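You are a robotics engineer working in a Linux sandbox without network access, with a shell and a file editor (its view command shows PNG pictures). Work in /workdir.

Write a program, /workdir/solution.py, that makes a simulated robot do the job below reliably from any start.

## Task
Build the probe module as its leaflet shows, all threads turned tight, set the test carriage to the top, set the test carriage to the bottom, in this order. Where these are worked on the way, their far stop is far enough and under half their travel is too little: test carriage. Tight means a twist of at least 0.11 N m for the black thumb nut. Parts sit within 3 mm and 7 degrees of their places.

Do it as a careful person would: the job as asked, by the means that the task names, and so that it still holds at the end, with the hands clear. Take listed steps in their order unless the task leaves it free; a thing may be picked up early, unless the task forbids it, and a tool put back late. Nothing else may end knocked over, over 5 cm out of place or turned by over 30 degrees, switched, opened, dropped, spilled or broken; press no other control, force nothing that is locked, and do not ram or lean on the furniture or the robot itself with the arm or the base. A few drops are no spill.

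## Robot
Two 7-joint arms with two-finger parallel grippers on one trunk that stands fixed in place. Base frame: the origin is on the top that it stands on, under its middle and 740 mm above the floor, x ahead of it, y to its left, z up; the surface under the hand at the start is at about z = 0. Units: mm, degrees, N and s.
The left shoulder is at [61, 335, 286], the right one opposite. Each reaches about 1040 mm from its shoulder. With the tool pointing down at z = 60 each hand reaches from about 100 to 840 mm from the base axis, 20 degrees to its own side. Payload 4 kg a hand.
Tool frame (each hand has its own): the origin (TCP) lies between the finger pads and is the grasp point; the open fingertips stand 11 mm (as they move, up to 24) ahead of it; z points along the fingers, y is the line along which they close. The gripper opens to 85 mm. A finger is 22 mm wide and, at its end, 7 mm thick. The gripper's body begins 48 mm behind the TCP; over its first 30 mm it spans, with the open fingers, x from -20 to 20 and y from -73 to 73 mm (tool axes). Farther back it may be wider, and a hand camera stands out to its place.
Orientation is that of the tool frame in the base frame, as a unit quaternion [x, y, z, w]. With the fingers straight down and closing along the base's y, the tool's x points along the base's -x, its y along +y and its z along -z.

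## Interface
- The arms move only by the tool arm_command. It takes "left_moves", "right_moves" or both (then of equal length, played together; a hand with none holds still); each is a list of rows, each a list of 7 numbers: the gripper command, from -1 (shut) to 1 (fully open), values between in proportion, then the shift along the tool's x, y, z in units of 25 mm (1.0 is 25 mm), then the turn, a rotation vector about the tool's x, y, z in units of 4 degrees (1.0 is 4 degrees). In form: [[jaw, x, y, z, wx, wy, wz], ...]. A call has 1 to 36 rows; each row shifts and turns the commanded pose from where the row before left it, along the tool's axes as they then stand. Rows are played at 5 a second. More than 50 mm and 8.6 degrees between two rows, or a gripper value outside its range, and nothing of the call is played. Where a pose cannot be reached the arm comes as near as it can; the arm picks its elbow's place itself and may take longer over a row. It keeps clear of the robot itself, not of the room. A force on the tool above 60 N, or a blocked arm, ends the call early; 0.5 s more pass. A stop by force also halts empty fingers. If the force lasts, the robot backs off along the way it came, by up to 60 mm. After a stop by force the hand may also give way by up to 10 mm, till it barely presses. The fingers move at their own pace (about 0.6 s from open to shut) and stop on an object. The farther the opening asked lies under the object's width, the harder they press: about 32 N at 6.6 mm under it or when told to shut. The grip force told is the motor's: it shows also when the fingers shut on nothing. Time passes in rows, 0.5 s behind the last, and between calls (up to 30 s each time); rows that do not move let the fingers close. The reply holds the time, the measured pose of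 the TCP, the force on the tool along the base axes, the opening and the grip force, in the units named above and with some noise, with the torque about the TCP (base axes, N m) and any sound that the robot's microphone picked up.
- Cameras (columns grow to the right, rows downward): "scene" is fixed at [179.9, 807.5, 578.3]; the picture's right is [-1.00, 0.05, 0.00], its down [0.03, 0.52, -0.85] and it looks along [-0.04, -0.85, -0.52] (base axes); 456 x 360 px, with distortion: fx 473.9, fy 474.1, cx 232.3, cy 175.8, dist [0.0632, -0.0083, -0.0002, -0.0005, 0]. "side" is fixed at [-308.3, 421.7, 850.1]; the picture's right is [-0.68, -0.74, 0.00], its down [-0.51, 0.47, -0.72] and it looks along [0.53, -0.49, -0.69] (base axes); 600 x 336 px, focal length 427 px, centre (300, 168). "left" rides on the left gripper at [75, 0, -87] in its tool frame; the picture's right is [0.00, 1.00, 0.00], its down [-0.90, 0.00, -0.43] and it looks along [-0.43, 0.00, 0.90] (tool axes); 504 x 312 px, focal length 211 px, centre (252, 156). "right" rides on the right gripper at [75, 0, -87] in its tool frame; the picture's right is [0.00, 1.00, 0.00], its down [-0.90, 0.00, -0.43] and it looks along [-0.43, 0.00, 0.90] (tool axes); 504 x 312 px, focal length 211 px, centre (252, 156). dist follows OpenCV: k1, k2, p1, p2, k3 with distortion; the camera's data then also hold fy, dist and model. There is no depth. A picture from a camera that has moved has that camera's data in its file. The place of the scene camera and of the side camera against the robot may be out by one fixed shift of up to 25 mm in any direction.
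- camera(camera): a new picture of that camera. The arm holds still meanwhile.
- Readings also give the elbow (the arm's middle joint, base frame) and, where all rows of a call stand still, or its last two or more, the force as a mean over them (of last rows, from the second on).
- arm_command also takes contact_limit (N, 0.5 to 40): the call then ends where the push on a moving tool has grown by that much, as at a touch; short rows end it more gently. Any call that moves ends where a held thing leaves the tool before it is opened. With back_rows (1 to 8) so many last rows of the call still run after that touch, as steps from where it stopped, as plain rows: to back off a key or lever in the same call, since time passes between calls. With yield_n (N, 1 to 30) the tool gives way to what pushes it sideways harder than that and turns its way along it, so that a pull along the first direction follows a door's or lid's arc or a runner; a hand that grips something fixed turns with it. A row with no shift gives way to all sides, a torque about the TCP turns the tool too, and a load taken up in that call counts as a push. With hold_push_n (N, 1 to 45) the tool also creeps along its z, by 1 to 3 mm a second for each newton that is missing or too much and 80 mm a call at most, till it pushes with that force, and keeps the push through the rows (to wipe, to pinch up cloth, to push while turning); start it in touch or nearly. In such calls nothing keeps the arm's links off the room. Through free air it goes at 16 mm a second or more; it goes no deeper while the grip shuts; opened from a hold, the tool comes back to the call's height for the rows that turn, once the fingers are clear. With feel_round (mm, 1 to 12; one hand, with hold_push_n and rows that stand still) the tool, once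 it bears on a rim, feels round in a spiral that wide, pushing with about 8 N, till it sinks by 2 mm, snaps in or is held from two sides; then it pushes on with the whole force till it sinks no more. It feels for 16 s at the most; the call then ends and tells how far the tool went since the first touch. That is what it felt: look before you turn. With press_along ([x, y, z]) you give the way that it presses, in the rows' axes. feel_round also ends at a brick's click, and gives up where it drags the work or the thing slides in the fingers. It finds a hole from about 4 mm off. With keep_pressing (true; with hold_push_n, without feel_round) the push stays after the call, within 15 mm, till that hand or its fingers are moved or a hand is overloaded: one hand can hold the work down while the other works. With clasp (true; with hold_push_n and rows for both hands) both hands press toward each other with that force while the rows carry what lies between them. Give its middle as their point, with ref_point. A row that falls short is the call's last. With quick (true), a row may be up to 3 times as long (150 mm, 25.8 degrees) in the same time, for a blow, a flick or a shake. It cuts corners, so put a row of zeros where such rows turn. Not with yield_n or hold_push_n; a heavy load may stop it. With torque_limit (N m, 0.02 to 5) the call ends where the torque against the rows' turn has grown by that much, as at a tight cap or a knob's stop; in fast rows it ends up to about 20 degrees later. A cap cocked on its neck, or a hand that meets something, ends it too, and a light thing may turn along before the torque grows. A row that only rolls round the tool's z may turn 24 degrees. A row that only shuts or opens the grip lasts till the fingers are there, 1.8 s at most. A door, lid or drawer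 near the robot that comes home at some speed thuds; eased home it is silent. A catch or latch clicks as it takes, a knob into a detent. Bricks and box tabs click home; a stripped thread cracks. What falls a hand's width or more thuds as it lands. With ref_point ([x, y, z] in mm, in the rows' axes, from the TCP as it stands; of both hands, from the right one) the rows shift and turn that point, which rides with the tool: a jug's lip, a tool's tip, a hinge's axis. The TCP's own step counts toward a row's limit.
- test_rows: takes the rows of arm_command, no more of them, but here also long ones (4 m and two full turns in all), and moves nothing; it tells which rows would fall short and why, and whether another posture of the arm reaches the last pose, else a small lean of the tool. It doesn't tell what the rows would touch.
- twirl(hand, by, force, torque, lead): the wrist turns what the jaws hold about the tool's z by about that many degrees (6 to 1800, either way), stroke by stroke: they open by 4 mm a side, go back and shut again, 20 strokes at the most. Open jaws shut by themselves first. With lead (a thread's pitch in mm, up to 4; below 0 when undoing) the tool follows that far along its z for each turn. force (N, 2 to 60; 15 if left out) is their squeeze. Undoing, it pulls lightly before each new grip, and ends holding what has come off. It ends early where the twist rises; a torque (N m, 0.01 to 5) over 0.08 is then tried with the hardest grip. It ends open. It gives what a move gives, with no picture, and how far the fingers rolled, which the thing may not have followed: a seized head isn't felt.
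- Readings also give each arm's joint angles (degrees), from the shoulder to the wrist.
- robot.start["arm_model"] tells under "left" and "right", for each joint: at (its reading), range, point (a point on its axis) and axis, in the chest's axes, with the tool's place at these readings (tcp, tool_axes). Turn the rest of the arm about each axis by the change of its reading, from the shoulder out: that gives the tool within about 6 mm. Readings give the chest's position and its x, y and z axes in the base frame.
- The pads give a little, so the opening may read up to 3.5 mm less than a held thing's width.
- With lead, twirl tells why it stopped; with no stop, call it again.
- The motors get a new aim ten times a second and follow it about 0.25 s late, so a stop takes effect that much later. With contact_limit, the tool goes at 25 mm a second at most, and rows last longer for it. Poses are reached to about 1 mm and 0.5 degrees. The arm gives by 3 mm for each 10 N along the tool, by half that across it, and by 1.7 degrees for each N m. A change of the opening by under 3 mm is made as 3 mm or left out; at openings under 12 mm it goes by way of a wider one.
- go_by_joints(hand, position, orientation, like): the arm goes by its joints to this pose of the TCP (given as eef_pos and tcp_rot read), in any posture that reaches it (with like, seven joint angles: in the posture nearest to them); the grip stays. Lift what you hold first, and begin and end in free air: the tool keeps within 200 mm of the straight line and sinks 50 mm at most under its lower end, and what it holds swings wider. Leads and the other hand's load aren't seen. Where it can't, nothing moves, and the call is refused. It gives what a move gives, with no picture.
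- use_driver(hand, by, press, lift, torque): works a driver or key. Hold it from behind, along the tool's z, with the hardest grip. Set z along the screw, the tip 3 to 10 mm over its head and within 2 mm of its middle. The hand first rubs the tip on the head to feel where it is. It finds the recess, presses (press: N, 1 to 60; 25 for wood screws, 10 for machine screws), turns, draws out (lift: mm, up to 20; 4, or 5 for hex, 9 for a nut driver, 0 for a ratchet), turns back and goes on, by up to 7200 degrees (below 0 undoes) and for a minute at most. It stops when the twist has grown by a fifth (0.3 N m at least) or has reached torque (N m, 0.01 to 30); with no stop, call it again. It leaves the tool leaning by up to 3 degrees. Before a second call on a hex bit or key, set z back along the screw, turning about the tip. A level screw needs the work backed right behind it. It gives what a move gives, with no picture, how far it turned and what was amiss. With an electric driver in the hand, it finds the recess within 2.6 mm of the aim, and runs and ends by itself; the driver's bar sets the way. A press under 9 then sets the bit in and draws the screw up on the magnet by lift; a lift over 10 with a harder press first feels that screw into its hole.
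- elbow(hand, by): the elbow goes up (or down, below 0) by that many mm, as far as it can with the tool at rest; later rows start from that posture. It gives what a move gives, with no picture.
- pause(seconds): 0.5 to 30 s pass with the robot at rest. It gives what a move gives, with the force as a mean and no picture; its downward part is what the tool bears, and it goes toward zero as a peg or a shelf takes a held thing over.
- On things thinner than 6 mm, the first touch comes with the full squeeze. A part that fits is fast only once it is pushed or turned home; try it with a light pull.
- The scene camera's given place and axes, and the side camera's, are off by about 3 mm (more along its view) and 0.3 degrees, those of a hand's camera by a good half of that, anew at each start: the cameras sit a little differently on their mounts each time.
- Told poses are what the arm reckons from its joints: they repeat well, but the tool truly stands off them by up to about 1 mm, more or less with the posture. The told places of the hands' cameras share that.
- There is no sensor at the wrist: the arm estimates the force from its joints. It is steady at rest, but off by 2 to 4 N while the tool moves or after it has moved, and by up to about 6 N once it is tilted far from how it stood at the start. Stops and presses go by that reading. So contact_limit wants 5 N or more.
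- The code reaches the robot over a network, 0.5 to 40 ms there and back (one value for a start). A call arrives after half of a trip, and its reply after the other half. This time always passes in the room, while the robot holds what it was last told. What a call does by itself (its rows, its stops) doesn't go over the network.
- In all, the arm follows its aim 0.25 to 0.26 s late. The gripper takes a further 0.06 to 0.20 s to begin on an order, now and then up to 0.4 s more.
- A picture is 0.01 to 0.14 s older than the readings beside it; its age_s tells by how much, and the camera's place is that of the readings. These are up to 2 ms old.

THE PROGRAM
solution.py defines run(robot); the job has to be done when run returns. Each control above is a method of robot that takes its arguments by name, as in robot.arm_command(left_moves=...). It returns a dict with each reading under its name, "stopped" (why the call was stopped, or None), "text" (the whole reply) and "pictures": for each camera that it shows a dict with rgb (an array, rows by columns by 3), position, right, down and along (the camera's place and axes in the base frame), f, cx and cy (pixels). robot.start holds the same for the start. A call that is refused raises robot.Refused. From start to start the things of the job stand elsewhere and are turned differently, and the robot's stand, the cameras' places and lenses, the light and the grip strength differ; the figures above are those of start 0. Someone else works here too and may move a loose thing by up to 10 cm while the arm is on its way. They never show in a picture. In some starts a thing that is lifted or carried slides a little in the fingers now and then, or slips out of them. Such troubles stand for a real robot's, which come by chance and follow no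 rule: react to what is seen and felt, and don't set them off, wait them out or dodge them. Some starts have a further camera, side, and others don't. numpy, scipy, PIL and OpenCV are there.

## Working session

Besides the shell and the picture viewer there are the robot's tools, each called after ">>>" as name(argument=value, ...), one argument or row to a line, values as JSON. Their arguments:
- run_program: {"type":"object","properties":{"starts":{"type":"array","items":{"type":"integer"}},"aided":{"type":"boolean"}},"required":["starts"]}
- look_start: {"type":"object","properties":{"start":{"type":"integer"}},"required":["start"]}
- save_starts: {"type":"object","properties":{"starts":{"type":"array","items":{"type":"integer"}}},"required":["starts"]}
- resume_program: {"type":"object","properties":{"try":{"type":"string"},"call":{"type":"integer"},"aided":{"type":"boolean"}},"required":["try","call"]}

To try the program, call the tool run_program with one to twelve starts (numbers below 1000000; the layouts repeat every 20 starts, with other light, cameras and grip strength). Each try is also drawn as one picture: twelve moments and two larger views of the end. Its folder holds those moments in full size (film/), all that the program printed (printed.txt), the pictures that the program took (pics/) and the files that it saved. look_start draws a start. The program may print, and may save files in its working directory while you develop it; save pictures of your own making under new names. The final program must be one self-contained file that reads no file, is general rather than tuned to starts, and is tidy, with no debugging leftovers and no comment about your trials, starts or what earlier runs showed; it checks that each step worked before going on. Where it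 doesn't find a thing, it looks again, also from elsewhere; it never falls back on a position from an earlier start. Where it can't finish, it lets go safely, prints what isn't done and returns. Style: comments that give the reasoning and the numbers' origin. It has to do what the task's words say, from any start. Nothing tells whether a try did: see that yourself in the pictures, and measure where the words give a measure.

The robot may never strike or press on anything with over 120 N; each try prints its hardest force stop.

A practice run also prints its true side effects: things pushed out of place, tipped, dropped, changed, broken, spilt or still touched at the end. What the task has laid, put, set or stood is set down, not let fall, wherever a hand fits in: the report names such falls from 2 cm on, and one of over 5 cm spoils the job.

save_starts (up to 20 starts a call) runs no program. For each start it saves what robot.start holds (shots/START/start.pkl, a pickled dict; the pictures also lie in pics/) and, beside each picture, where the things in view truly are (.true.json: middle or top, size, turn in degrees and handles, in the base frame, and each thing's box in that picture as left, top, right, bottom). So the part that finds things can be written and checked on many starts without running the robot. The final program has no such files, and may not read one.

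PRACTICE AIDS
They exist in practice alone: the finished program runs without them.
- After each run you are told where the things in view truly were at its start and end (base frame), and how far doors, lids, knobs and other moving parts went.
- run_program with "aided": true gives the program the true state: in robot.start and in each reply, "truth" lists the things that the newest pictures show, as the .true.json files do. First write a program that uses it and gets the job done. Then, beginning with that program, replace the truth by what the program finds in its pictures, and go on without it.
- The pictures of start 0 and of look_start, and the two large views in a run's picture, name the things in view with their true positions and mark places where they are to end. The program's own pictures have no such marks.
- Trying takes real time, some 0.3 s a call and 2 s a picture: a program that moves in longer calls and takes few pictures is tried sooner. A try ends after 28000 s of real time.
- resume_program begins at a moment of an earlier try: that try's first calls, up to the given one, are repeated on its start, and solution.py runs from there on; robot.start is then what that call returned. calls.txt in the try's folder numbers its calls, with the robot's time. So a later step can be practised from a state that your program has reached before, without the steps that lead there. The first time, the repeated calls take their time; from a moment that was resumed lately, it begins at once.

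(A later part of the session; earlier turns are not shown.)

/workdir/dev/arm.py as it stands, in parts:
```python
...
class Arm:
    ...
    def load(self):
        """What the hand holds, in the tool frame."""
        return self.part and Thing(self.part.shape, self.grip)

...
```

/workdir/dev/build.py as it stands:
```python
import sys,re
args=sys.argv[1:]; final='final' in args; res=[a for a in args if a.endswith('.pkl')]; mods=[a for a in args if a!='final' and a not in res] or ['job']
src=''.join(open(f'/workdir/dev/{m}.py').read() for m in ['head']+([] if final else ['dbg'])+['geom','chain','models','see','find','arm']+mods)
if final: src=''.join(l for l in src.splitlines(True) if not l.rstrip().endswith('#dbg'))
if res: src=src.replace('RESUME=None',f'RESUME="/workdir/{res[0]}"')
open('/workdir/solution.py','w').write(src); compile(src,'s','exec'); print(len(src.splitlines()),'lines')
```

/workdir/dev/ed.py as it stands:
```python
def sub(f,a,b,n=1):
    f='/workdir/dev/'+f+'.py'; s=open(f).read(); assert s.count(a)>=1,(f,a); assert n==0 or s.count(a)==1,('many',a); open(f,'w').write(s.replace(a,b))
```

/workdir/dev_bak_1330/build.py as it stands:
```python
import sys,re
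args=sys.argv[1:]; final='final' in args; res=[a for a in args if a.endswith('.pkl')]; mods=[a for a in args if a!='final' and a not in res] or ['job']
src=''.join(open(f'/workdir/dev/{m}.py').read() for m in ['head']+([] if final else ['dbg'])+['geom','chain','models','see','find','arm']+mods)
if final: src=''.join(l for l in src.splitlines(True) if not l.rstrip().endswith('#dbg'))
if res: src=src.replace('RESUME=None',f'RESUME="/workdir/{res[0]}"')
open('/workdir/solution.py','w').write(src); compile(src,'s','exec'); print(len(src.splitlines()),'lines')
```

```bash
cd /workdir && cat > /tmp/e.py <<'EOF'
from ed import sub
sub('arm', '''        """Goes to a posture by the joints; a long way in pieces, since the tool may not leave the straight line by much."""
        postures = np.linspace(self.joints, goal, int(np.abs(goal - self.joints)[:6].max() / 70) + 2)[1:]
''', '''        """Goes to a posture by the joints; a long way in pieces, since the tool may not leave the straight line by much.

        The last joint does not shift the tool, but it does swing a load.
        """
        pieces = np.abs(goal - self.joints) / ([70] * 6 + [90 if self.part else np.inf])
        postures = np.linspace(self.joints, goal, int(pieces.max()) + 2)[1:]
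''')
EOF
cd dev && PYTHONPATH=. python /tmp/e.py && cd .. && python dev/build.py && cat dev/dbg.py && cat dev/find.py
```

```text
2462 lines
import time as _time
np.set_printoptions(precision=2,suppress=True,linewidth=200)
class DBG: link=None; truth=[]; t0=_time.process_time(); calls=0
def note(*a):
    with open('log.txt','a') as f: print(f"[{DBG.link.readings['time'] if DBG.link else 0:6.1f} {_time.process_time()-DBG.t0:4.0f} #{DBG.calls}]",*a,file=f)
def true(word,near=None):
    T=[t for t in DBG.truth if word.split()[-1] in t['name'] and t.get('centre') is not None]
    if near is not None: T=sorted(T,key=lambda t:np.linalg.norm(np.subtract(t['centre'],near)))[:1]
    return [(t['centre'],t.get('tilt'),t.get('yaw'),t.get('now')) for t in T]
def brief(r): return ' | '.join(l for l in r['text'].splitlines() if not l.startswith(('left_','right_','chest','time','head pan','left joint','right joint')))[:260]
class Spy:
    def __init__(s,robot): s.robot=robot; s.start=robot.start; s.Refused=robot.Refused
    def __getattr__(s,name):
        def f(**k):
            try: r=getattr(s.robot,name)(**k)
            except s.Refused as e: note('  REFUSED',name,e); raise
            DBG.calls+=1
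            if DBG.calls>MAX_CALLS or DBG.calls>DBG.step+MAX_STEP: raise SystemExit('practice: too many calls')
            if name=='camera': T=r.get('truth',[]); DBG.truth=T['things'] if isinstance(T,dict) else T
            elif brief(r) not in('','taken'): note('   >',name,brief(r))
            return r
        return f
import pickle as _pickle
RESUME=None
TRACE_NUT=False; MAX_TROUBLES=3; MAX_CALLS=1200; MAX_STEP=300; DBG.troubles=0
DBG.job=None; DBG.step=1e9
def keep(name,d):
    with open(name+'.pkl','ab') as f: _pickle.dump(d,f)
def _named():
    G=globals(); N={k:v for k,v in G.items() if isinstance(v,(Shape,Kind,type)) and k not in('Rotation','cached_property')}
    N.update({k+'.shape':v.shape for k,v in G.items() if isinstance(v,Kind)}); N['link']=DBG.link; return N
def save(job):
    left=len(job.to_build); job.__dict__.pop("survey",None)
    ids={id(v):k for k,v in _named().items()}
    class P(_pickle.Pickler):
        def persistent_id(s,o): return ids.get(id(o))
    try:
        with open(f'state_{DBG.calls}.pkl','wb') as f: P(f,0).dump((job.__dict__,left,DBG.calls))
    except Exception as e: note('nosave',e)
    note('STEP',left); DBG.step=DBG.calls
def restore(robot):
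    if not RESUME: return None
    DBG.link=Link(Spy(robot)); N=_named()
    class U(_pickle.Unpickler):
        def persistent_load(s,k): return N[k]
    DBG.job,left,DBG.calls=U(open(RESUME,'rb')).load()
    return DBG.job,left


# ----------------------------------------------------------------------------- finding things

# Hue and its leeway in degrees, and the saturation from which it counts; both are taken against the bench's grey.
HUES = {"red": (4, 14, 0.25), "wood": (31, 8, 0.2), "yellow": (36.5, 6, 0.3), "brass": (43.5, 6, 0.3),
        "green": (85, 45, 0.1), "blue": (-138, 25, 0.1), "paper": (27, 35, 0.045)}
# The lightness, against the bench's, at which a grey begins to count, and at which it counts in full.
GREYS = {"black": (0.68, 0.45), "dark": (0.9, 0.55), "steel": (0.3, 0.55), "white": (1.0, 1.15)}


def ramp(value, none, full):
    return np.clip((value - none) / (full - none), 0, 1)


class Cues:
    """A view read for paints and for level edges, leaving out the pixels that show a known thing."""

    def __init__(self, view, things, floor=0.0):
        self.view = view
        rays = view.rays[1::3, 1::3].reshape(-1, 3)
        spots = view.camera.p + rays * (floor + 8 - view.camera.p[2]) / np.minimum(rays[:, 2:], -0.1)
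        bare = (rays[:, 2] < -0.1) & in_sight(view.camera.p, spots, view.own + things)
        self.bare = cv2.resize(bare.reshape(-1, view.size[0] // 3).astype(np.float32), view.size.tolist())
        grey = np.median(view.rgb[self.bare >= self.bare.max() / 2], axis=0)
        r, g, b = cv2.split(cv2.GaussianBlur(view.rgb, (0, 0), 0.8) / grey)
        self.light, warm, leafy = (r + g + b) / 3, r - (g + b) / 2, 0.866 * (g - b)
        self.hue = np.degrees(np.arctan2(leafy, warm))
        self.saturation = np.hypot(warm, leafy) / (self.light + 0.15)
        self.layers = {}

    def likeness(self, cue, where=...):
        """How much each pixel looks like a paint (0 to 1), or like a level edge with that heading (-1 to 1)."""
        light, saturation = self.light[where], self.saturation[where]
        if cue in HUES:
            hue, leeway, least = HUES[cue]
            return ramp(np.abs(wrap(self.hue[where] - hue)), 1.5 * leeway, leeway / 2) * ramp(saturation, 0.6 * least, 1.3 * least)
        if cue in GREYS:
            return ramp(saturation, 0.25, 0.12) * ramp(light, *GREYS[cue])
        if cue == "odd":
            return np.maximum(ramp(saturation, 0.1, 0.2), ramp(np.abs(light - 1), 0.15, 0.3))
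        return self.view.level_grain[where] @ np.float32([np.cos(np.radians(2 * cue)), np.sin(np.radians(2 * cue))])

    @cached_property
    def crisp(self):
        """The share of sharp edges about each pixel of the bare bench."""
        return cv2.blur(np.linalg.norm(self.view.grain, axis=2) ** 3 * self.bare ** 4, (7, 7))

    def layer(self, cue):
        """The likeness where the bench is bare, and that mask, as one picture."""
        if cue not in self.layers:
            self.layers[cue] = np.dstack([self.likeness(cue) * self.bare, self.bare]).astype(np.float32)
        return self.layers[cue]


def votes(cues, probes, step, size):
    """How well some probes (a point and its cue) are borne out when shifted to each cell of a level grid."""
    total = np.zeros((size[1], size[0], 2), np.float32)
    for picture in cues:
        view = picture.view
        lens = np.array([[view.f, 0, view.centre[0]], [0, view.f, view.centre[1]], [0, 0, 1]]) @ view.camera.R.T
        for point, cue in probes:
            homography = lens @ np.column_stack([step * X, step * Y, point - view.camera.p])
            total += cv2.warpPerspective(picture.layer(cue), homography, size, flags=cv2.WARP_INVERSE_MAP | cv2.INTER_LINEAR)
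    return total[..., 0] / (total[..., 1] + 0.4 * len(probes))


def probes_from_above(shape, pose):
    """The paints that show from above, and two dozen points on the upper level edges with their rough headings."""
    eye = pose.inverse @ (pose.p + 2000 * UP)
    points, ways = shape.outline(eye)
    ways, height = ways @ pose.R.T, (pose @ points)[:, 2] - (pose @ shape.skin)[:, 2].min()
    keep = (shape.hit(eye, points, -0.5).min(1) > 1) & (np.abs(ways[:, 2]) < 0.5) & (height > 0.4 * height.max())
    headings = np.round(np.degrees(np.arctan2(ways[:, 1], ways[:, 0])) / 22.5) % 8 * 22.5
    edges = list(zip(pose @ points[keep], headings[keep]))[::keep.sum() // 24 + 1]
    return [(pose @ point, paint) for point, paint in shape.paints(eye)], edges


def grid_step(shape):
    return 2.5 if shape.radius < 40 else min(shape.radius / 8, 15)


def guesses(cues, shape, rest, yaws, area, count, others):
    """The poses within an area (two corners) at which a shape that rests like this stands out most."""
    step = grid_step(shape)
    size = tuple(int(n) for n in (area[1] - area[0]) / step + 1)
    poses = [Pose([*area[0], 0], turn(UP, yaw)) @ rest for yaw in yaws]
    scores = []
    for pose in poses:
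        paints, edges = probes_from_above(shape, pose)
        score = votes(cues, paints, step, size)
        # Edges are about 3 mm wide in the pictures; a coarser grid would step over them.
        scores.append(np.sqrt(score * np.maximum(votes(cues, edges, step, size), 0)) if step < 3 else score)
    scores = np.array(scores)
    best = scores.max(0)
    best = cv2.GaussianBlur(best, (0, 0), 0.6) - 0.8 * cv2.GaussianBlur(best, (0, 0), 5)
    rows, columns = np.nonzero((best == cv2.dilate(best, np.ones((9, 9)))) & (best > 0.08))
    order = np.argsort(-best[rows, columns])
    peaks = [poses[scores[:, j, i].argmax()].shifted([step * i, step * j, 0]) for j, i in zip(rows[order], columns[order])]
    return [pose for pose in peaks if all(other.distance(pose @ shape.middle) > 0 for other in others)][:count]


def paint_share(thing, cues, others):
    """How far the thing has its own paints, where they show."""
    likeness = defaultdict(list)
    for picture in cues:
        found = thing.shape.paints(thing.pose.inverse @ picture.view.camera.p)
        for paint in {paint for _, paint in found}:
            points = thing.pose @ [point for point, its in found if its == paint]
            columns, rows = picture.view.project(points[picture.view.shows(points, others)]).round().astype(int).T
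            likeness[paint] += picture.likeness(paint, (rows, columns)).tolist()
    return np.mean([np.mean(values) for values in likeness.values() if values] or 0.0)


def crispness(thing, cues, others):
    """How many sharp edges there are about a thing: over 0.25 for a real one, under 0.2 for a shadow."""
    found = []
    for picture in cues:
        points = thing.pose @ thing.shape.skin
        columns, rows = picture.view.project(points[picture.view.shows(points, others)]).round().astype(int).T
        found += picture.crisp[rows, columns].tolist()
    return np.mean(found) if found else 0.0


def exposure(thing, view, others):
    """The share of a thing that a view shows; what it touches does not hide it."""
    points = thing.pose @ thing.shape.skin
    return view.shows(points + 2 * unit(view.camera.p - points), others).mean()


def framed(thing, view):
    """The share of a thing that lies within a picture's borders."""
    return view.inside(view.project(thing.pose @ thing.shape.skin)).mean()


def shows_plainly(view, thing, others):
    """Whether a view would leave no doubt about a thing: it is near, hardly hidden, and not seen edge-on."""
    pixels = cv2.contourArea(cv2.convexHull(view.project(thing.pose @ thing.shape.skin).astype(np.float32)))
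    return np.linalg.norm(view.camera.p - thing.middle) < 290 and pixels > 150 and exposure(thing, view, others) > 0.7


def appraise(thing, cues, others, search, swing):
    """Fits a thing to the six pictures that show it best, and scores (up to 1) how well edges and paints bear it out."""
    shown = np.array([exposure(thing, picture.view, others) for picture in cues])
    worth = shown / [np.linalg.norm(picture.view.camera.p - thing.middle) for picture in cues]
    cues = [cues[i] for i in np.argsort(-worth)[:6] if shown[i]]
    views = [picture.view.suited_to(thing) for picture in cues]
    spread = [4, 4, *thing.leeway, 5 if swing else 0.01]
    thing.pose = refine(thing, views, others, spread, search=search, swing=swing)
    if search > 10:
        thing.pose = refine(thing, views, others, spread, search=search / 3, swing=swing / 3)
    outline = match(thing, views, others)[0] * evenness(thing, views, others)
    return outline * (0.3 + 0.7 * paint_share(thing, cues, others)) * ramp(shown.max(), -0.2, 0.5)


def evidence(part, views, others):
    """How much some views speak for a part's lying this way round. What would be hidden counts neither for it nor against."""
    total = 0.0
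    for view in views:
        if part.kind is WHEEL:
            # Its top has 18 slots. They make the lightness ripple by 4 % or more, if seen squarely and from nearby.
            points, line = part.pose @ ring(8.2, 11.5, 0.4)[0], view.camera.p - part.top
            if angle(part.pose.z, line) < 65 and view.shows(points, others).all():
                light = sample(view.rgb, view.project(points)[None], cv2.INTER_CUBIC)[0].sum(1)
                ripple = 2 * np.abs(np.fft.rfft(light / light.sum())[17:20]).max()
                DBG.ripples.append((round(float(ripple),3),round(angle(part.pose.z, line)),round(np.linalg.norm(line))))  #dbg
                total += 1 if ripple > 0.025 else -float(angle(part.pose.z, line) < 45 and np.linalg.norm(line) < 200)
        else:
            edges = view.outline(Thing(MOTOR_IN_DETAIL, part.pose) if part.kind is MOTOR else part, others)
            # An edge that is not there agrees by up to 0.15 by chance.
            total += (view.agreement(edges, np.zeros((1, 3))) - 0.15).sum() if len(edges.points) else 0
    return total


def turn_if_reversed(part, cues, others, margin=1.0):
    """Some parts look much the same end for end. Turns one round if the pictures bear that out better by a margin."""
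    if part.kind not in (BUSH, MOTOR, WHEEL, NUT):
        return
    rival = Part(part.kind, part.pose @ Pose(2 * part.shape.centre[0], turn(X, 180)))
    rival.views = part.views
    if not part.lying:
        rival.pose = rival.pose.shifted((part.foot - rival.foot) * UP)
    appraise(rival, cues, others, 1.6, 0)
    views = [picture.view for picture in cues]
    DBG.ripples=[]; note('  ends',round(evidence(part, views, others)),round(evidence(rival, views, others)),DBG.ripples)  #dbg
    if evidence(rival, views, others) > margin * max(evidence(part, views, others), -0.1):
        part.pose = rival.pose


def tumbles(kind, step):
    """Turns about `step` degrees apart that cover the ways in which a dropped part may come to rest."""
    for tilt in np.arange(0, {COVER: 30, SPRING: 90, TUBE: 90}.get(kind, 180) + step / 2, step):
        for heading in np.linspace(0, 360, round(360 * abs(np.sin(np.radians(tilt))) / step) or 1, endpoint=False):
            for spin in np.arange(0, min(kind.period, 180) or 1, step):
                yield turn(UP, heading) @ turn(Y, tilt) @ turn(UP, spin)


def wild_guesses(cues, kind, spot, others, count):
    """The poses, at any height and any angle, at which a part that has fallen onto a spot stands out most."""
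    body, step = kind.shape.solids[0], max(2.5, kind.shape.radius / 15)
    span = np.arange(-90, 91, step)
    centres = lattice(span, span, np.arange(step / 2, STUD_TOP + 35, step)) + spot * [1, 1, 0]
    # It rests on something, and it has its paint wherever it is seen from.
    room = np.min([thing.distance(centres) for thing in others if thing.distance(spot) < 250], 0)
    centres = centres[(room > 0) & (np.minimum(room, centres[:, 2]) < kind.shape.radius + 5)]
    paint, seen, grains = np.zeros(len(centres)), np.full(len(centres), 0.3), []
    for picture in cues:
        view = picture.view.suited_to(Thing(kind.shape, Pose(spot)))
        scale = view.f / np.linalg.norm(spot - view.camera.p)
        likeness = cv2.GaussianBlur(picture.likeness(body.paint), (0, 0), 3 * scale)
        shown = view.shows(centres, others)
        paint[shown] += likeness[tuple(view.project(centres[shown]).round().astype(int).T[::-1])]
        seen += shown
        # Edges that known things account for are left out, and the others widened to the grid's step.
        novel = np.ones(view.rgb.shape[:2], np.float32)
        for thing in others:
            for pixel in view.outline(thing, [other for other in others if other is not thing]).pixels:
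                cv2.circle(novel, pixel.round().astype(int).tolist(), 2, 0.3, -1)
        grains.append((view, cv2.GaussianBlur(view.grain * novel[..., None], (0, 0), step * scale / 2)))
    paint = paint / seen * (seen > 2)
< truncated lines 269-278 >
...res[keep] - centres[keep[0]], grain).mean(1)
        score = score * (0.3 + 0.7 * paint[keep])
        found.append((score.max(), Pose(centres[keep[score.argmax()]] - R @ body.centre, R)))
    return [pose for _, pose in sorted(found, key=lambda pair: -pair[0])[:count]]


def mirage(part, other, cues):
    """Whether a part may be another at the wrong depth, as a nut passes for a tube, or a lying spring for a standing one."""
    def apart(a, b):
        return max(np.linalg.norm(picture.view.project(a) - picture.view.project(b)) for picture in cues)

    if other.traced and other.lying:
        return apart(part.middle, other.middle) < 8
    return other.score > part.score and apart(part.top, other.top) < 4 and not part.overlaps(other)


def square(middle, half):
    return np.asarray(middle)[:2] + [[-half], [half]]


def support(point, things, height=30.0):
    """The height of what a part would stand on under a point; low down, that is the holder or the column's foot."""
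    above, below = np.array([*point[:2], height]), np.array([[*point[:2], 0.0]])
    share = min(thing.shape.hit(thing.pose.inverse @ above, thing.pose.inverse @ below).min() for thing in things)
    return height * max(0.0, 1 - share)


# Scores: a hint is worth a closer look; a part that is seen plainly from nearby scores more than SURE.
HINT, LIKELY, SURE = 0.17, 0.32, 0.42
REACHED = np.array([[-30.0, -480.0], [680.0, 480.0]])    # the part of the bench that the hands reach


class Bench:
    """What is known to be on the bench."""

    def __init__(self, robot_things):
        self.fixed = list(robot_things)
        self.stand = self.carriage = None
        self.seated = []
        self.sightings = []

    def find_stand(self, views):
        """Finds the test stand and the leaflets; tells whether the stand was found."""
        def best(shape, yaws, area, others):
            cues = [Cues(view, others) for view in views]
            found = [Thing(shape, pose) for pose in guesses(cues, shape, Pose(), yaws, area, 3, others)]
            found = [(appraise(thing, cues, others, 30, 12), thing) for thing in found]
            note('big',[(round(float(s),2),t.pose.p.round().tolist(),round(t.pose.yaw,1)) for s,t in found])  #dbg
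            found = [(score, thing) for score, thing in found if all(other.distance(thing.middle) > 20 for other in others if other.shape is shape)]
            score, thing = max(found, key=lambda pair: pair[0], default=(0, None))
            return thing if score > LIKELY else None

        stand = best(STAND, np.arange(0, 360.0, 15), REACHED, self.fixed)
        if stand:
            self.stand = Pose(stand.pose.p * [1, 1, 0], turn(UP, stand.pose.yaw))
            self.carriage = Thing(CARRIAGE, self.stand)
            self.fixed += [Thing(COLUMN, self.stand), Thing(WALLS, self.stand)]
            # Leaflets face the robot, and stand partly out of its reach.
            while leaflet := best(LEAFLET, np.arange(-45, 46.0, 15), REACHED * [1.1, 1.55], self.steady):
                self.fixed.append(leaflet)
        return bool(stand)

    @property
    def steady(self):
        return self.fixed + [self.carriage] + self.seated

    @property
    def raised(self):
        return self.carriage.pose.p[2]

    def move_carriage(self, pose):
        change, self.carriage.pose = pose @ self.carriage.pose.inverse, pose
        for part in self.seated:
            part.pose = change @ part.pose

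    def by_carriage(self, part):
        """Whether a part is so near the carriage's track that raising the carriage gives a hand more room."""
        return not part.aloft and CARRIAGE.distance(self.stand.inverse @ part.middle) < 90

    def seated_at(self, kind, x):
        return next((part for part in self.seated if part.kind is kind and abs((self.stand.inverse @ part.pose.p)[0] - x) < 10), None)

    def seat(self, part, x):
        """Takes note that a part is on its way home at x; it is given the pose that it has there."""
        yaw = part.pose.yaw - self.stand.yaw
        yaw -= wrap(yaw, min(part.kind.period, 180) or 1)
        part.pose, part.views = self.carriage.pose @ Pose([x, 0, part.kind.seat], turn(UP, yaw)), []
        self.seated.append(part)

    def wanted(self, kind):
        """How many of a kind are yet to be built in."""
        return sum(step[0] is kind for step in STEPS) - sum(part.kind is kind for part in self.seated) + (kind is HOLDER)

    @property
    def loose(self):
        """The sightings that are believed, best first: none where a better one is, and spare ones only where likely."""
        chosen, ranked = [], sorted(self.sightings, key=lambda part: -part.score - part.traced)
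        for spare in (False, True):
            for part in ranked:
                needed = part.kind is STRANGER or sum(other.kind is part.kind for other in chosen) < self.wanted(part.kind)
                if (needed or spare and part.score > LIKELY) and not any(map(part.overlaps, chosen)):
                    chosen.append(part)
        return chosen

    def things(self, *but):
        return [thing for thing in self.steady + self.loose if thing not in but]

    def best(self, kind):
        return next((part for part in self.loose if part.kind is kind), None)

    def update(self, views, area, sought=None):
        """Reads some views for what stands within an area, in place of what was thought to stand where they show."""
        others, before = self.steady, self.loose

        def in_view(part):
            screens = others + [other for other in before if not other.overlaps(part)]
            within = (area[0] < part.middle[:2]).all() and (part.middle[:2] < area[1]).all()
            return within and any(framed(part, view) > 0.9 and exposure(part, view, screens) > 0.45 for view in views)

        stale = [part for part in self.sightings if in_view(part) and not part.traced]
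        self.sightings = [part for part in self.sightings if part not in stale]
        # The large things go first, since they hide the small ones.
        for kinds in ([HOLDER, COVER], [BUSH, PLUNGER, SPRING, BOARD, MOTOR, WHEEL, NUT, TUBE, STRANGER]):
            cues = [Cues(view, others) for view in views]
            for kind in [kind for kind in kinds if self.wanted(kind) or kind is STRANGER]:
                self.weigh([Part(kind, part.pose, part.score) for part in stale if part.kind is kind], cues, others)
                for tipped in (0, *kind.rests):
                    likely = sum(part.kind is kind and part.score > LIKELY for part in self.sightings)
                    if not tipped or kind is sought or likely < self.wanted(kind):
                        self.weigh(self.proposals(kind, tipped, cues, area, others), cues, others)
            others = others + [part for part in self.loose if part.kind in kinds and part.score > LIKELY]

    def trace(self, kind, views, spot):
        """Reads views from several sides of a part that seems to lie at a spot, and settles how it does."""
        self.update(views, square(spot, 120), kind)
        part = self.best(kind)
        if part and part.lying and part.score > LIKELY and np.linalg.norm(part.middle - spot) < 30:
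            part.traced = True
            turn_if_reversed(part, [Cues(view, self.steady) for view in views], self.things(part))

    def find_fallen(self, kind, views, spot):
        """Reads views from several sides for a part that has fallen onto a spot. It may even have dropped into its seat."""
        before = [part for part in self.loose if part.score > LIKELY]
        self.update(views, square(spot, 200), kind)
        known = [part for part in self.sightings if part.score > LIKELY
                 and any(other.kind is part.kind and other.overlaps(part) for other in before)]
        others = self.steady + known
        level = [part.pose for part in self.sightings if part.kind is kind and part not in others and part.score > LIKELY]
        seats = [x for its, x in STEPS if its is kind and not self.seated_at(kind, x)]
        cues, found = [Cues(view, self.steady) for view in views], []
        poses = [self.carriage.pose @ Pose([x, 0, z]) for x in seats for z in np.linspace(kind.seat, kind.mouth, 4)]
        for pose in level + poses + wild_guesses(cues, kind, spot, others, 24):
            part = Part(kind, pose, traced=True)
            part.views = views
            part.pose = refine(part, [view.suited_to(part) for view in views], others, [3, 3, 3, 6, 6, 6], search=2.4)
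            # It neither hangs in the air nor lies in the bench, and is not one of the parts that were there before.
            gap = min(part.foot, clearance(kind.shape, [part.pose], others)[0])
            if part.foot > -3 and gap < 4 and not any(part.overlaps(other) for other in known if other.shape.radius < 40):
                part.score = appraise(part, cues, others, 1.6, 0.1)
                found.append(part)
        part = max(found, key=lambda part: part.score, default=None)
        note('FOUND',*([kind.name,(self.stand.inverse@part.middle).round(1),round(part.pose.tilt),round(part.pose.yaw),round(part.score,2),'foot',round(part.foot,1),'level',len(level),'next',max([round(q.score,2) for q in found if angle(q.pose.z,part.pose.z)>25 or not q.overlaps(part)]+[0]),part.middle.round(1),true(kind.name,part.middle)] if part else ['nothing']))  #dbg
        if not part or part.score < 0.28:
            return
        turn_if_reversed(part, cues, others)
        self.sightings = [other for other in self.sightings if other in others or not other.overlaps(part)]
        local = self.carriage.pose.inverse @ part.pose
        for x in seats:
            square_on = local.tilt < 7 and abs(wrap(local.yaw, min(kind.period, 180) or 1)) < 7
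            if square_on and np.hypot(local.p[0] - x, local.p[1]) < 2.5 and kind.seat - 3 < local.p[2] < kind.mouth + 2:
                return self.seat(part, x)
        # What rests on the bench in one of the usual ways is known better by that than by its own fit.
        tipped = min((0, *kind.rests), key=lambda tipped: abs(tipped - part.pose.tilt))
        rest = Pose(R=turn(UP, bearing(part.pose.z) if part.lying else part.pose.yaw)) @ resting(kind, tipped)
        rest = rest.shifted((part.middle - rest @ part.shape.middle) * [1, 1, 0])
        if cdist(rest @ part.shape.skin, part.pose @ part.shape.skin).min(1).max() < 4 and not part.in_holder:
            part.pose, part.views = rest, []
        part.score = max(part.score, SURE)
        self.sightings.append(part)

    def confirm(self, part, views):
        """Fits a part to close views; tells whether it is still there in the last, and no other kind fits better."""
        cues, others = [Cues(view, self.steady) for view in part.views + views], self.things(part)
        score = appraise(part, cues, others, 5 if part.traced else 3, 3 if part.lying or part.kind.period else 0)
        if score > 0.25 and (part.traced or part.pose.tilt > 20):
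            # From straight above, the wrong way round may fit a sixth better than the right one.
            turn_if_reversed(part, cues, others, 1.25)
        foot = Pose([*part.middle[:2], part.foot])
        rivals = [appraise(Part(kind, foot), cues, others, 5, 0) for kind in (BUSH, PLUNGER, SPRING, WHEEL, TUBE, NUT)
                  if kind is not part.kind and self.wanted(kind) and not part.traced]
        note('  near',round(score,2),np.round(rivals,2),match(part, views[-1:], others),part.middle.round(1),round(part.pose.tilt,1),round(part.pose.yaw,1),true(part.kind.name,part.middle))  #dbg
        still_there = match(part, [views[-1].suited_to(part)], others)[0] >= score * exposure(part, views[-1], others) / 2
        return still_there and (score > 0.25 if part.traced else score * self.credit(part) > max([LIKELY, *rivals]))

    def credit(self, part):
        """Next door has look-alikes, which score up to 0.45; what is seen there has to do better than they."""
        return 0.65 if (self.stand.inverse @ part.middle)[1] > NEXT_DOOR else 1.0

    def proposals(self, kind, tipped, cues, area, others):
        if kind is BOARD and not tipped:
            # On edge it shows too little to be searched for, and stands only in its holder.
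            return [Part(kind, holder.pose) for holder in others if holder.shape is HOLDER.shape]
        yaws = np.arange(0, 360 if tipped % 180 else kind.period or 1, 15.0)
        count = (40 if kind is STRANGER else 8) if len(cues) > 2 else (8 if kind is STRANGER else 3)
        poses = guesses(cues, kind.shape, resting(kind, tipped), yaws, area, count, others)
        # One of our parts can only have been stood next door, and at most 100 mm in.
        border = np.inf if kind is STRANGER else NEXT_DOOR + 100 * (not tipped)
        return [Part(kind, pose.shifted(support(pose @ kind.shape.middle, others) * UP))
                for pose in poses if (self.stand.inverse @ pose.p)[1] < border]

    def weigh(self, parts, cues, others):
        """Keeps those of these parts, newly proposed or seen before, that the pictures bear out."""
        for part in parts:
            plain = any(shows_plainly(picture.view, part, others) for picture in cues)
            if part.kind is STRANGER:
                # It just loses to any part that may be in its place.
                part.score = SURE if plain else HINT
                keep = paint_share(part, cues, others) > 0.65 and crispness(part, cues, others) > 0.22
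            else:
                before = part.pose
                score = appraise(part, cues, others, 2 * grid_step(part.shape), 12 if part.lying or part.kind.period else 0)
                score *= self.credit(part) * max(framed(part, picture.view) for picture in cues)
                # What was sure is given up only for good reason: it is also what the hands keep clear of.
                keep = score > 0.25 or not plain if part.score > SURE else score > (SURE if plain else HINT)
                # Lying, a round part is much like any small block; upside down, much like itself.
                score *= 0.8 if part.lying else 0.93 if part.pose.tilt > 90 else 1
                if max(score,part.score)>.25 and len(cues)<3: note('     seen',part.kind.name,part.middle.round(1),round(part.pose.tilt),round(part.pose.yaw),round(score,2),round(part.score,2),plain)  #dbg
                # A poor view does not overrule a good one.
                if not plain and score < 0.75 * part.score:
                    part.pose = before
                part.score = max(score, (0.92 if score > HINT else 0.75) * part.score)
            if any(mirage(part, other, cues) for other in self.sightings):
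                continue
            rivals = [other for other in self.sightings if other.kind is part.kind and other.overlaps(part)]
            if keep and all(part.score > other.score and not other.traced for other in rivals):
                self.sightings = [other for other in self.sightings if other not in rivals] + [part]
```

```bash
cd /workdir && sed -i 's/MAX_TROUBLES=3;/MAX_TROUBLES=5;/' dev/dbg.py && python dev/build.py && cat tmp/sm.sh tmp/lg.sh
```

```text
2462 lines
#!/bin/bash
# compact summary of a drop test
W=${W:-150} /workdir/tmp/lg.sh $1 $2 | grep -v "> [a-z_]* head pan\|in hand\| ease \|\] grip \|back off\|INSPECT\|> arm_command TOUCH\| shut \|\] stand \|STEP\| insert \| press \|resync"
#!/bin/bash
# lg.sh run start [from] [to] : compact log
grep -v "     seen" /workdir/runs/$(printf %03d $1)_start$2/log.txt | sed -e 's/stopped in row \([0-9]*\) ([a-z]* hand): the force on the tool changed.*/TOUCH \1/' -e 's/; the commanded pose.*//' -e 's/, None)/)/g' -e 's/array(\(\[[^]]*\]\))/\1/g' -e 's/\.0\([],]\)/\1/g' -e 's/  */ /g' -e 's/\[ /[/g' -e 's/^\[\([0-9]*\)\.[0-9] [0-9]* /\1/' | cut -c1-${W:-200}
```

>>> run_program(
  starts=[62,63],
  aided=true,
)

```text
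start 62: the program ran to its end; ended at 1116 s after 663 calls; force stops 0; side effects: none; picture: runs/042_start62/film.png
truly, at the start (base frame, mm): brass guide bush middle [384.0, 148.0, 10.0], turned -132.0 degrees; red probe plunger middle [281.0, -59.0, 28.0], turned 57.0 degrees; blue coil spring middle [196.0, 52.0, 17.0], turned -17.0 degrees; green sensor board middle [227.0, 200.0, 20.0], turned -108.0 degrees; small square motor middle [215.0, -34.0, 21.0], turned -107.0 degrees; spacer tube middle [41.0, -217.0, 29.0], turned 134.0 degrees; spacer tube middle [286.0, -107.0, 29.0], turned 178.0 degrees; white module cover middle [224.0, -238.0, 30.0], turned -32.0 degrees; yellow encoder wheel middle [131.0, -4.0, 6.0], turned -171.0 degrees; black thumb nut middle [326.0, -111.0, 7.0], turned -139.0 degrees; black thumb nut middle [203.0, -119.0, 7.0], turned 2.0 degrees; test carriage middle [315.0, 3.0, 63.0], slid to 0.0 (shut 0.0, open 150.0); probe module leaflet middle [509.0, -264.0, 133.0], turned -96.0 degrees; purple motor driver middle [305.0, 305.0, 13.0], turned -90.0 degrees; wooden parts holder middle [185.0, 214.0, 12.0], turned -108.0 degrees; yellow fuse module middle [235.0, 305.0, 14.0], turned -90.0 degrees
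truly, at the end (base frame, mm): brass guide bush middle [221.0, 5.0, 55.0], turned -139.0 degrees; red probe plunger middle [221.0, 5.0, 59.0], turned 117.0 degrees; blue coil spring middle [220.0, 5.0, 92.0], turned -76.0 degrees; green sensor board middle [242.0, 5.0, 75.0], turned -90.0 degrees; small square motor middle [266.0, 5.0, 76.0], turned -90.0 degrees; spacer tube middle [294.0, 5.0, 84.0], turned -121.0 degrees; spacer tube middle [196.0, 5.0, 84.0], turned 147.0 degrees; white module cover middle [246.0, 4.0, 86.0], turned -90.0 degrees; yellow encoder wheel middle [266.0, 5.0, 94.0], turned -156.0 degrees; black thumb nut middle [294.0, 5.0, 123.0], turned 133.0 degrees; black thumb nut middle [196.0, 5.0, 123.0], turned -70.0 degrees; test carriage middle [315.0, 3.0, 63.0], slid to -0.0 (shut 0.0, open 150.0)
truly, parts that move: test carriage slides from 0 (shut) to 150 (open) mm: 0 at the start, 0 to 150 on the way, -0 at the end

start 63: the program ran to its end; ended at 894 s after 512 calls; force stops 0; side effects: none; picture: runs/042_start63/film.png
truly, at the start (base frame, mm): brass guide bush middle [186.0, -92.0, 10.0], turned -36.0 degrees; red probe plunger middle [485.0, 178.0, 28.0], turned -114.0 degrees; blue coil spring middle [184.0, 121.0, 17.0], turned -140.0 degrees; green sensor board middle [358.0, 55.0, 20.0], turned -120.0 degrees; small square motor middle [389.0, -124.0, 21.0], turned -58.0 degrees; spacer tube middle [385.0, -256.0, 29.0], turned 150.0 degrees; spacer tube middle [449.0, -136.0, 29.0], turned -46.0 degrees; white module cover middle [280.0, -243.0, 30.0], turned 85.0 degrees; yellow encoder wheel middle [319.0, -353.0, 6.0], turned -88.0 degrees; black thumb nut middle [461.0, -188.0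, 7.0], turned 107.0 degrees; black thumb nut middle [281.0, -37.0, 7.0], turned -116.0 degrees; test carriage middle [415.0, 3.0, 63.0], slid to 0.0 (shut 0.0, open 150.0); probe module leaflet middle [626.0, -267.0, 133.0], turned -90.0 degrees; wooden parts holder middle [320.0, 77.0, 12.0], turned -120.0 degrees; purple motor driver middle [405.0, 305.0, 13.0], turned -90.0 degrees; purple motor driver middle [405.0, 370.0, 13.0], turned -90.0 degrees
truly, at the end (base frame, mm): brass guide bush middle [321.0, 5.0, 60.0], turned -22.0 degrees; blue coil spring middle [320.0, 6.0, 97.0], turned -126.0 degrees; green sensor board middle [342.0, 6.0, 80.0], turned -90.0 degrees; small square motor middle [366.0, 6.0, 81.0], turned 0.0 degrees; spacer tube middle [296.0, 5.0, 89.0], turned -105.0 degrees; spacer tube middle [394.0, 5.0, 89.0], turned 30.0 degrees; white module cover middle [346.0, 5.0, 90.0], turned 90.0 degrees; yellow encoder wheel middle [366.0, 6.0, 99.0], turned 33.0 degrees; black thumb nut middle [394.0, 5.0, 128.0], turned 18.0 degrees; black thumb nut middle [296.0, 5.0, 128.0], turned 139.0 degrees; test carriage middle [415.0, 3.0, 68.0], slid to 4.6 (shut 0.0, open 150.0)
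truly, parts that move: test carriage slides from 0 (shut) to 150 (open) mm: 0 at the start, 0 to 150 on the way, 4.6 at the end
```

```bash
cd /workdir && W=220 tmp/lg.sh 42 63 | tail -32; echo; W=170 tmp/sm.sh 42 63 | grep -n "TROUBLE\|REFUSED\|FOUND\|HOLDER\|CLEAR\|CARRIAGE\|ASIDE"; echo; W=170 tmp/sm.sh 42 62 | grep -n "TROUBLE\|REFUSED\|FOUND\|HOLDER\|CLEAR\|CARRIAGE\|ASIDE\|moved"; cat runs/042_start63/printed.txt | tail -5
```

```text
752#452] stroke 5.29 [-0.6 -0.2 0.4] 180 19.1 [-0.4 0.3 3.6] [-0.04 0.09 -0.16]
758#454] stroke 4.79 [-0.3 -0.6 -0.1] 180 19.1 [-0.2 -2.7 4.9] [-0.01 -0.19 -0.16]
765#456] stroke 4.29 [-0.4 0.3 0. ] 180 19.1 [-3. 1.3 1.7] [0.07 -0.07 -0.11]
772#458] stroke 3.79 [-0.4 0. 0.9] 180 19.1 [-4.3 2.8 2.7] [0.08 -0.08 -0.28]
779#460] stroke 3.29 [-0.4 0.4 1. ] 180 19.1 [-4.9 1.3 1.9] [-0.01 -0.05 -0.22]
786#462] stroke 2.79 [-0.5 0.1 0.8] 180 19.1 [-6. 1. 1.8] [-0.03 0.06 -0.15]
794#464] stroke 2.29 [-0.4 -0.2 0.7] 180 19.1 [-6.7 1.6 0.7] [-0.07 0.06 -0.28]
801#466] stroke 1.79 [-0.5 -0.2 0.8] 180 19.1 [-6.1 1.5 0.9] [0. 0.06 -0.21]
808#468] stroke 1.29 [-0.7 0.3 1.2] 180 19.1 [-5.8 0.6 1.8] [-0.12 0.04 -0.26]
816#470] stroke 0.79 [-0.5 -0.2 -0.3] 180 19.1 [-2. 0.2 2.3] [0.12 0.1 -0.2 ]
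822#472] stroke 0.29 [-0.4 -0.3 0.8] 180 19.1 [-5.8 1.2 1.9] [0.02 0.02 -0.07]
826#474] > arm_command stopped in row 5 (left hand): the torque grew by the amount asked
828#474] stroke 0.18 [-0.2 0. -1.3] 37 19.1 [0.4 -1. 3.5] [0.02 0.02 -0.51]
830#476] > arm_command stopped in row 4 (left hand): the torque grew by the amount asked
831#476] stroke 0.14 [-0.3 0.7 -0.6] 15 19.4 [0.8 0.4 1.3] [0.15 0.05 -0.15]
832#478] > arm_command stopped in row 7 (left hand): the torque grew by the amount asked
835#478] stroke -0.06 [-0.9 -0.6 -0.7] 74 19.4 [-1.8 0.5 0.8] [-0.02 -0.21 -0.13]
841#480] stroke -0.57 [-0.1 -1.1 0.5] 180 20.2 [-5.3 -0.1 1.3] [-0.2 0.1 -0.12]
849#485] CHECK thumb nut [0.7 0. -0.5] 0.85 0.85 else [0. 0. 3.] 0.4 [-0.6 0. -0.3] left 60 [296.5 5.1 123.4] [([296, 5, 123], 0, 139.0)]
849#485] STEP 0
849#485] CARRIAGE (150, 0) left 90 10 [84. -67.7 66.2] 32 3.3 [51. 45. 0. 64. 6. 79. 37.]
854#490] stand [0. -0. -0.2] [345.5 4.9 0.5] 0.03 0.66
858#493] shut 15.8 [-0.5 0.1 0.1] [1.4 -1.6 1.5]
868#496] moved 150.0 False [-1.6 2.6 -13. ] 15.8
868#497] truth [([415, 3, 213], None, None, 150.0)]
878#500] moved 0.8 False [-2.4 3.5 2.2] 15.8
878#501] truth [([415, 3, 63], None, None, 0.2)]
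881#504] ease [0.3 0. 1.9] [-1.9 2.5 -0.7] [-1.3 2.3 -1.5]
885#509] stand [-0.2 2. 1.7] [345.4 6.9 2.5] -0.25 0.62
885#509] truth [([415, 3, 68], None, None, 4.6)]
885#509] back off [[429., -82., 176.], [415., -96., 190.]]
894#512] END 0

22:231#122] HOLDER [358. 56. -0.] [0. 50. 0.] right 0.8
32:296#169] HOLDER [359. 105. -0.] [0.5 -48.9 0. ] right 2.5
115:849#485] CARRIAGE (150, 0) left 90 10 [84. -67.7 66.2] 32 3.3 [51. 45. 0. 64. 6. 79. 37.]

35:309#167] CARRIAGE (65,) right 90 20 [84. -63.3 65.5] 24 3.8 [26. 13. 0. 127. -32. 36. -91.]
36:327#178] moved 63.1 False [-2.8 1.2 -2.3] 16.0
43:352#199] CARRIAGE (0,) right 90 20 [83.9 -63.3 65.5] 24 4.3 [26. 6. 0. 119. -24. 48. -100.]
44:373#210] moved 0.0 False [-2.3 2.2 6.1] 16.0
51:423#237] TROUBLE the motor could not be taken
55:438#246] CARRIAGE (65,) left 90 20 [83.9 -63.3 65.5] 24 3.0 [63. 46. 0. 66. 9. 86. 25.]
56:455#257] moved 64.3 False [-0.1 0. -0.9] 16.0
62:483#283] ASIDE [292. 126. 39.] -180 25 [29. 30. 0. 109. -13. 63. -21.]
63:495#289] ASIDE [292. 126. 39.] -180 25 [29. 30. 0. 109. -13. 63. -21.]
65:505#295] CARRIAGE (0,) left 90 20 [83.9 -63.3 65.5] 24 3.8 [63. 43. 0. 59. 9. 95. 27.]
66:526#308] moved 0.0 False [-2.2 1.6 8.4] 16.0
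149:1070#635] CARRIAGE (150, 0) left 90 20 [84. -63.3 65.5] 24 3.2 [63. 46. 0. 65. 9. 86. 25.]
150:1089#646] moved 150.0 False [0.5 -4.4 -10.7] 16.0
152:1099#650] moved 0.4 False [-2.3 2.8 11.5] 16.0
```

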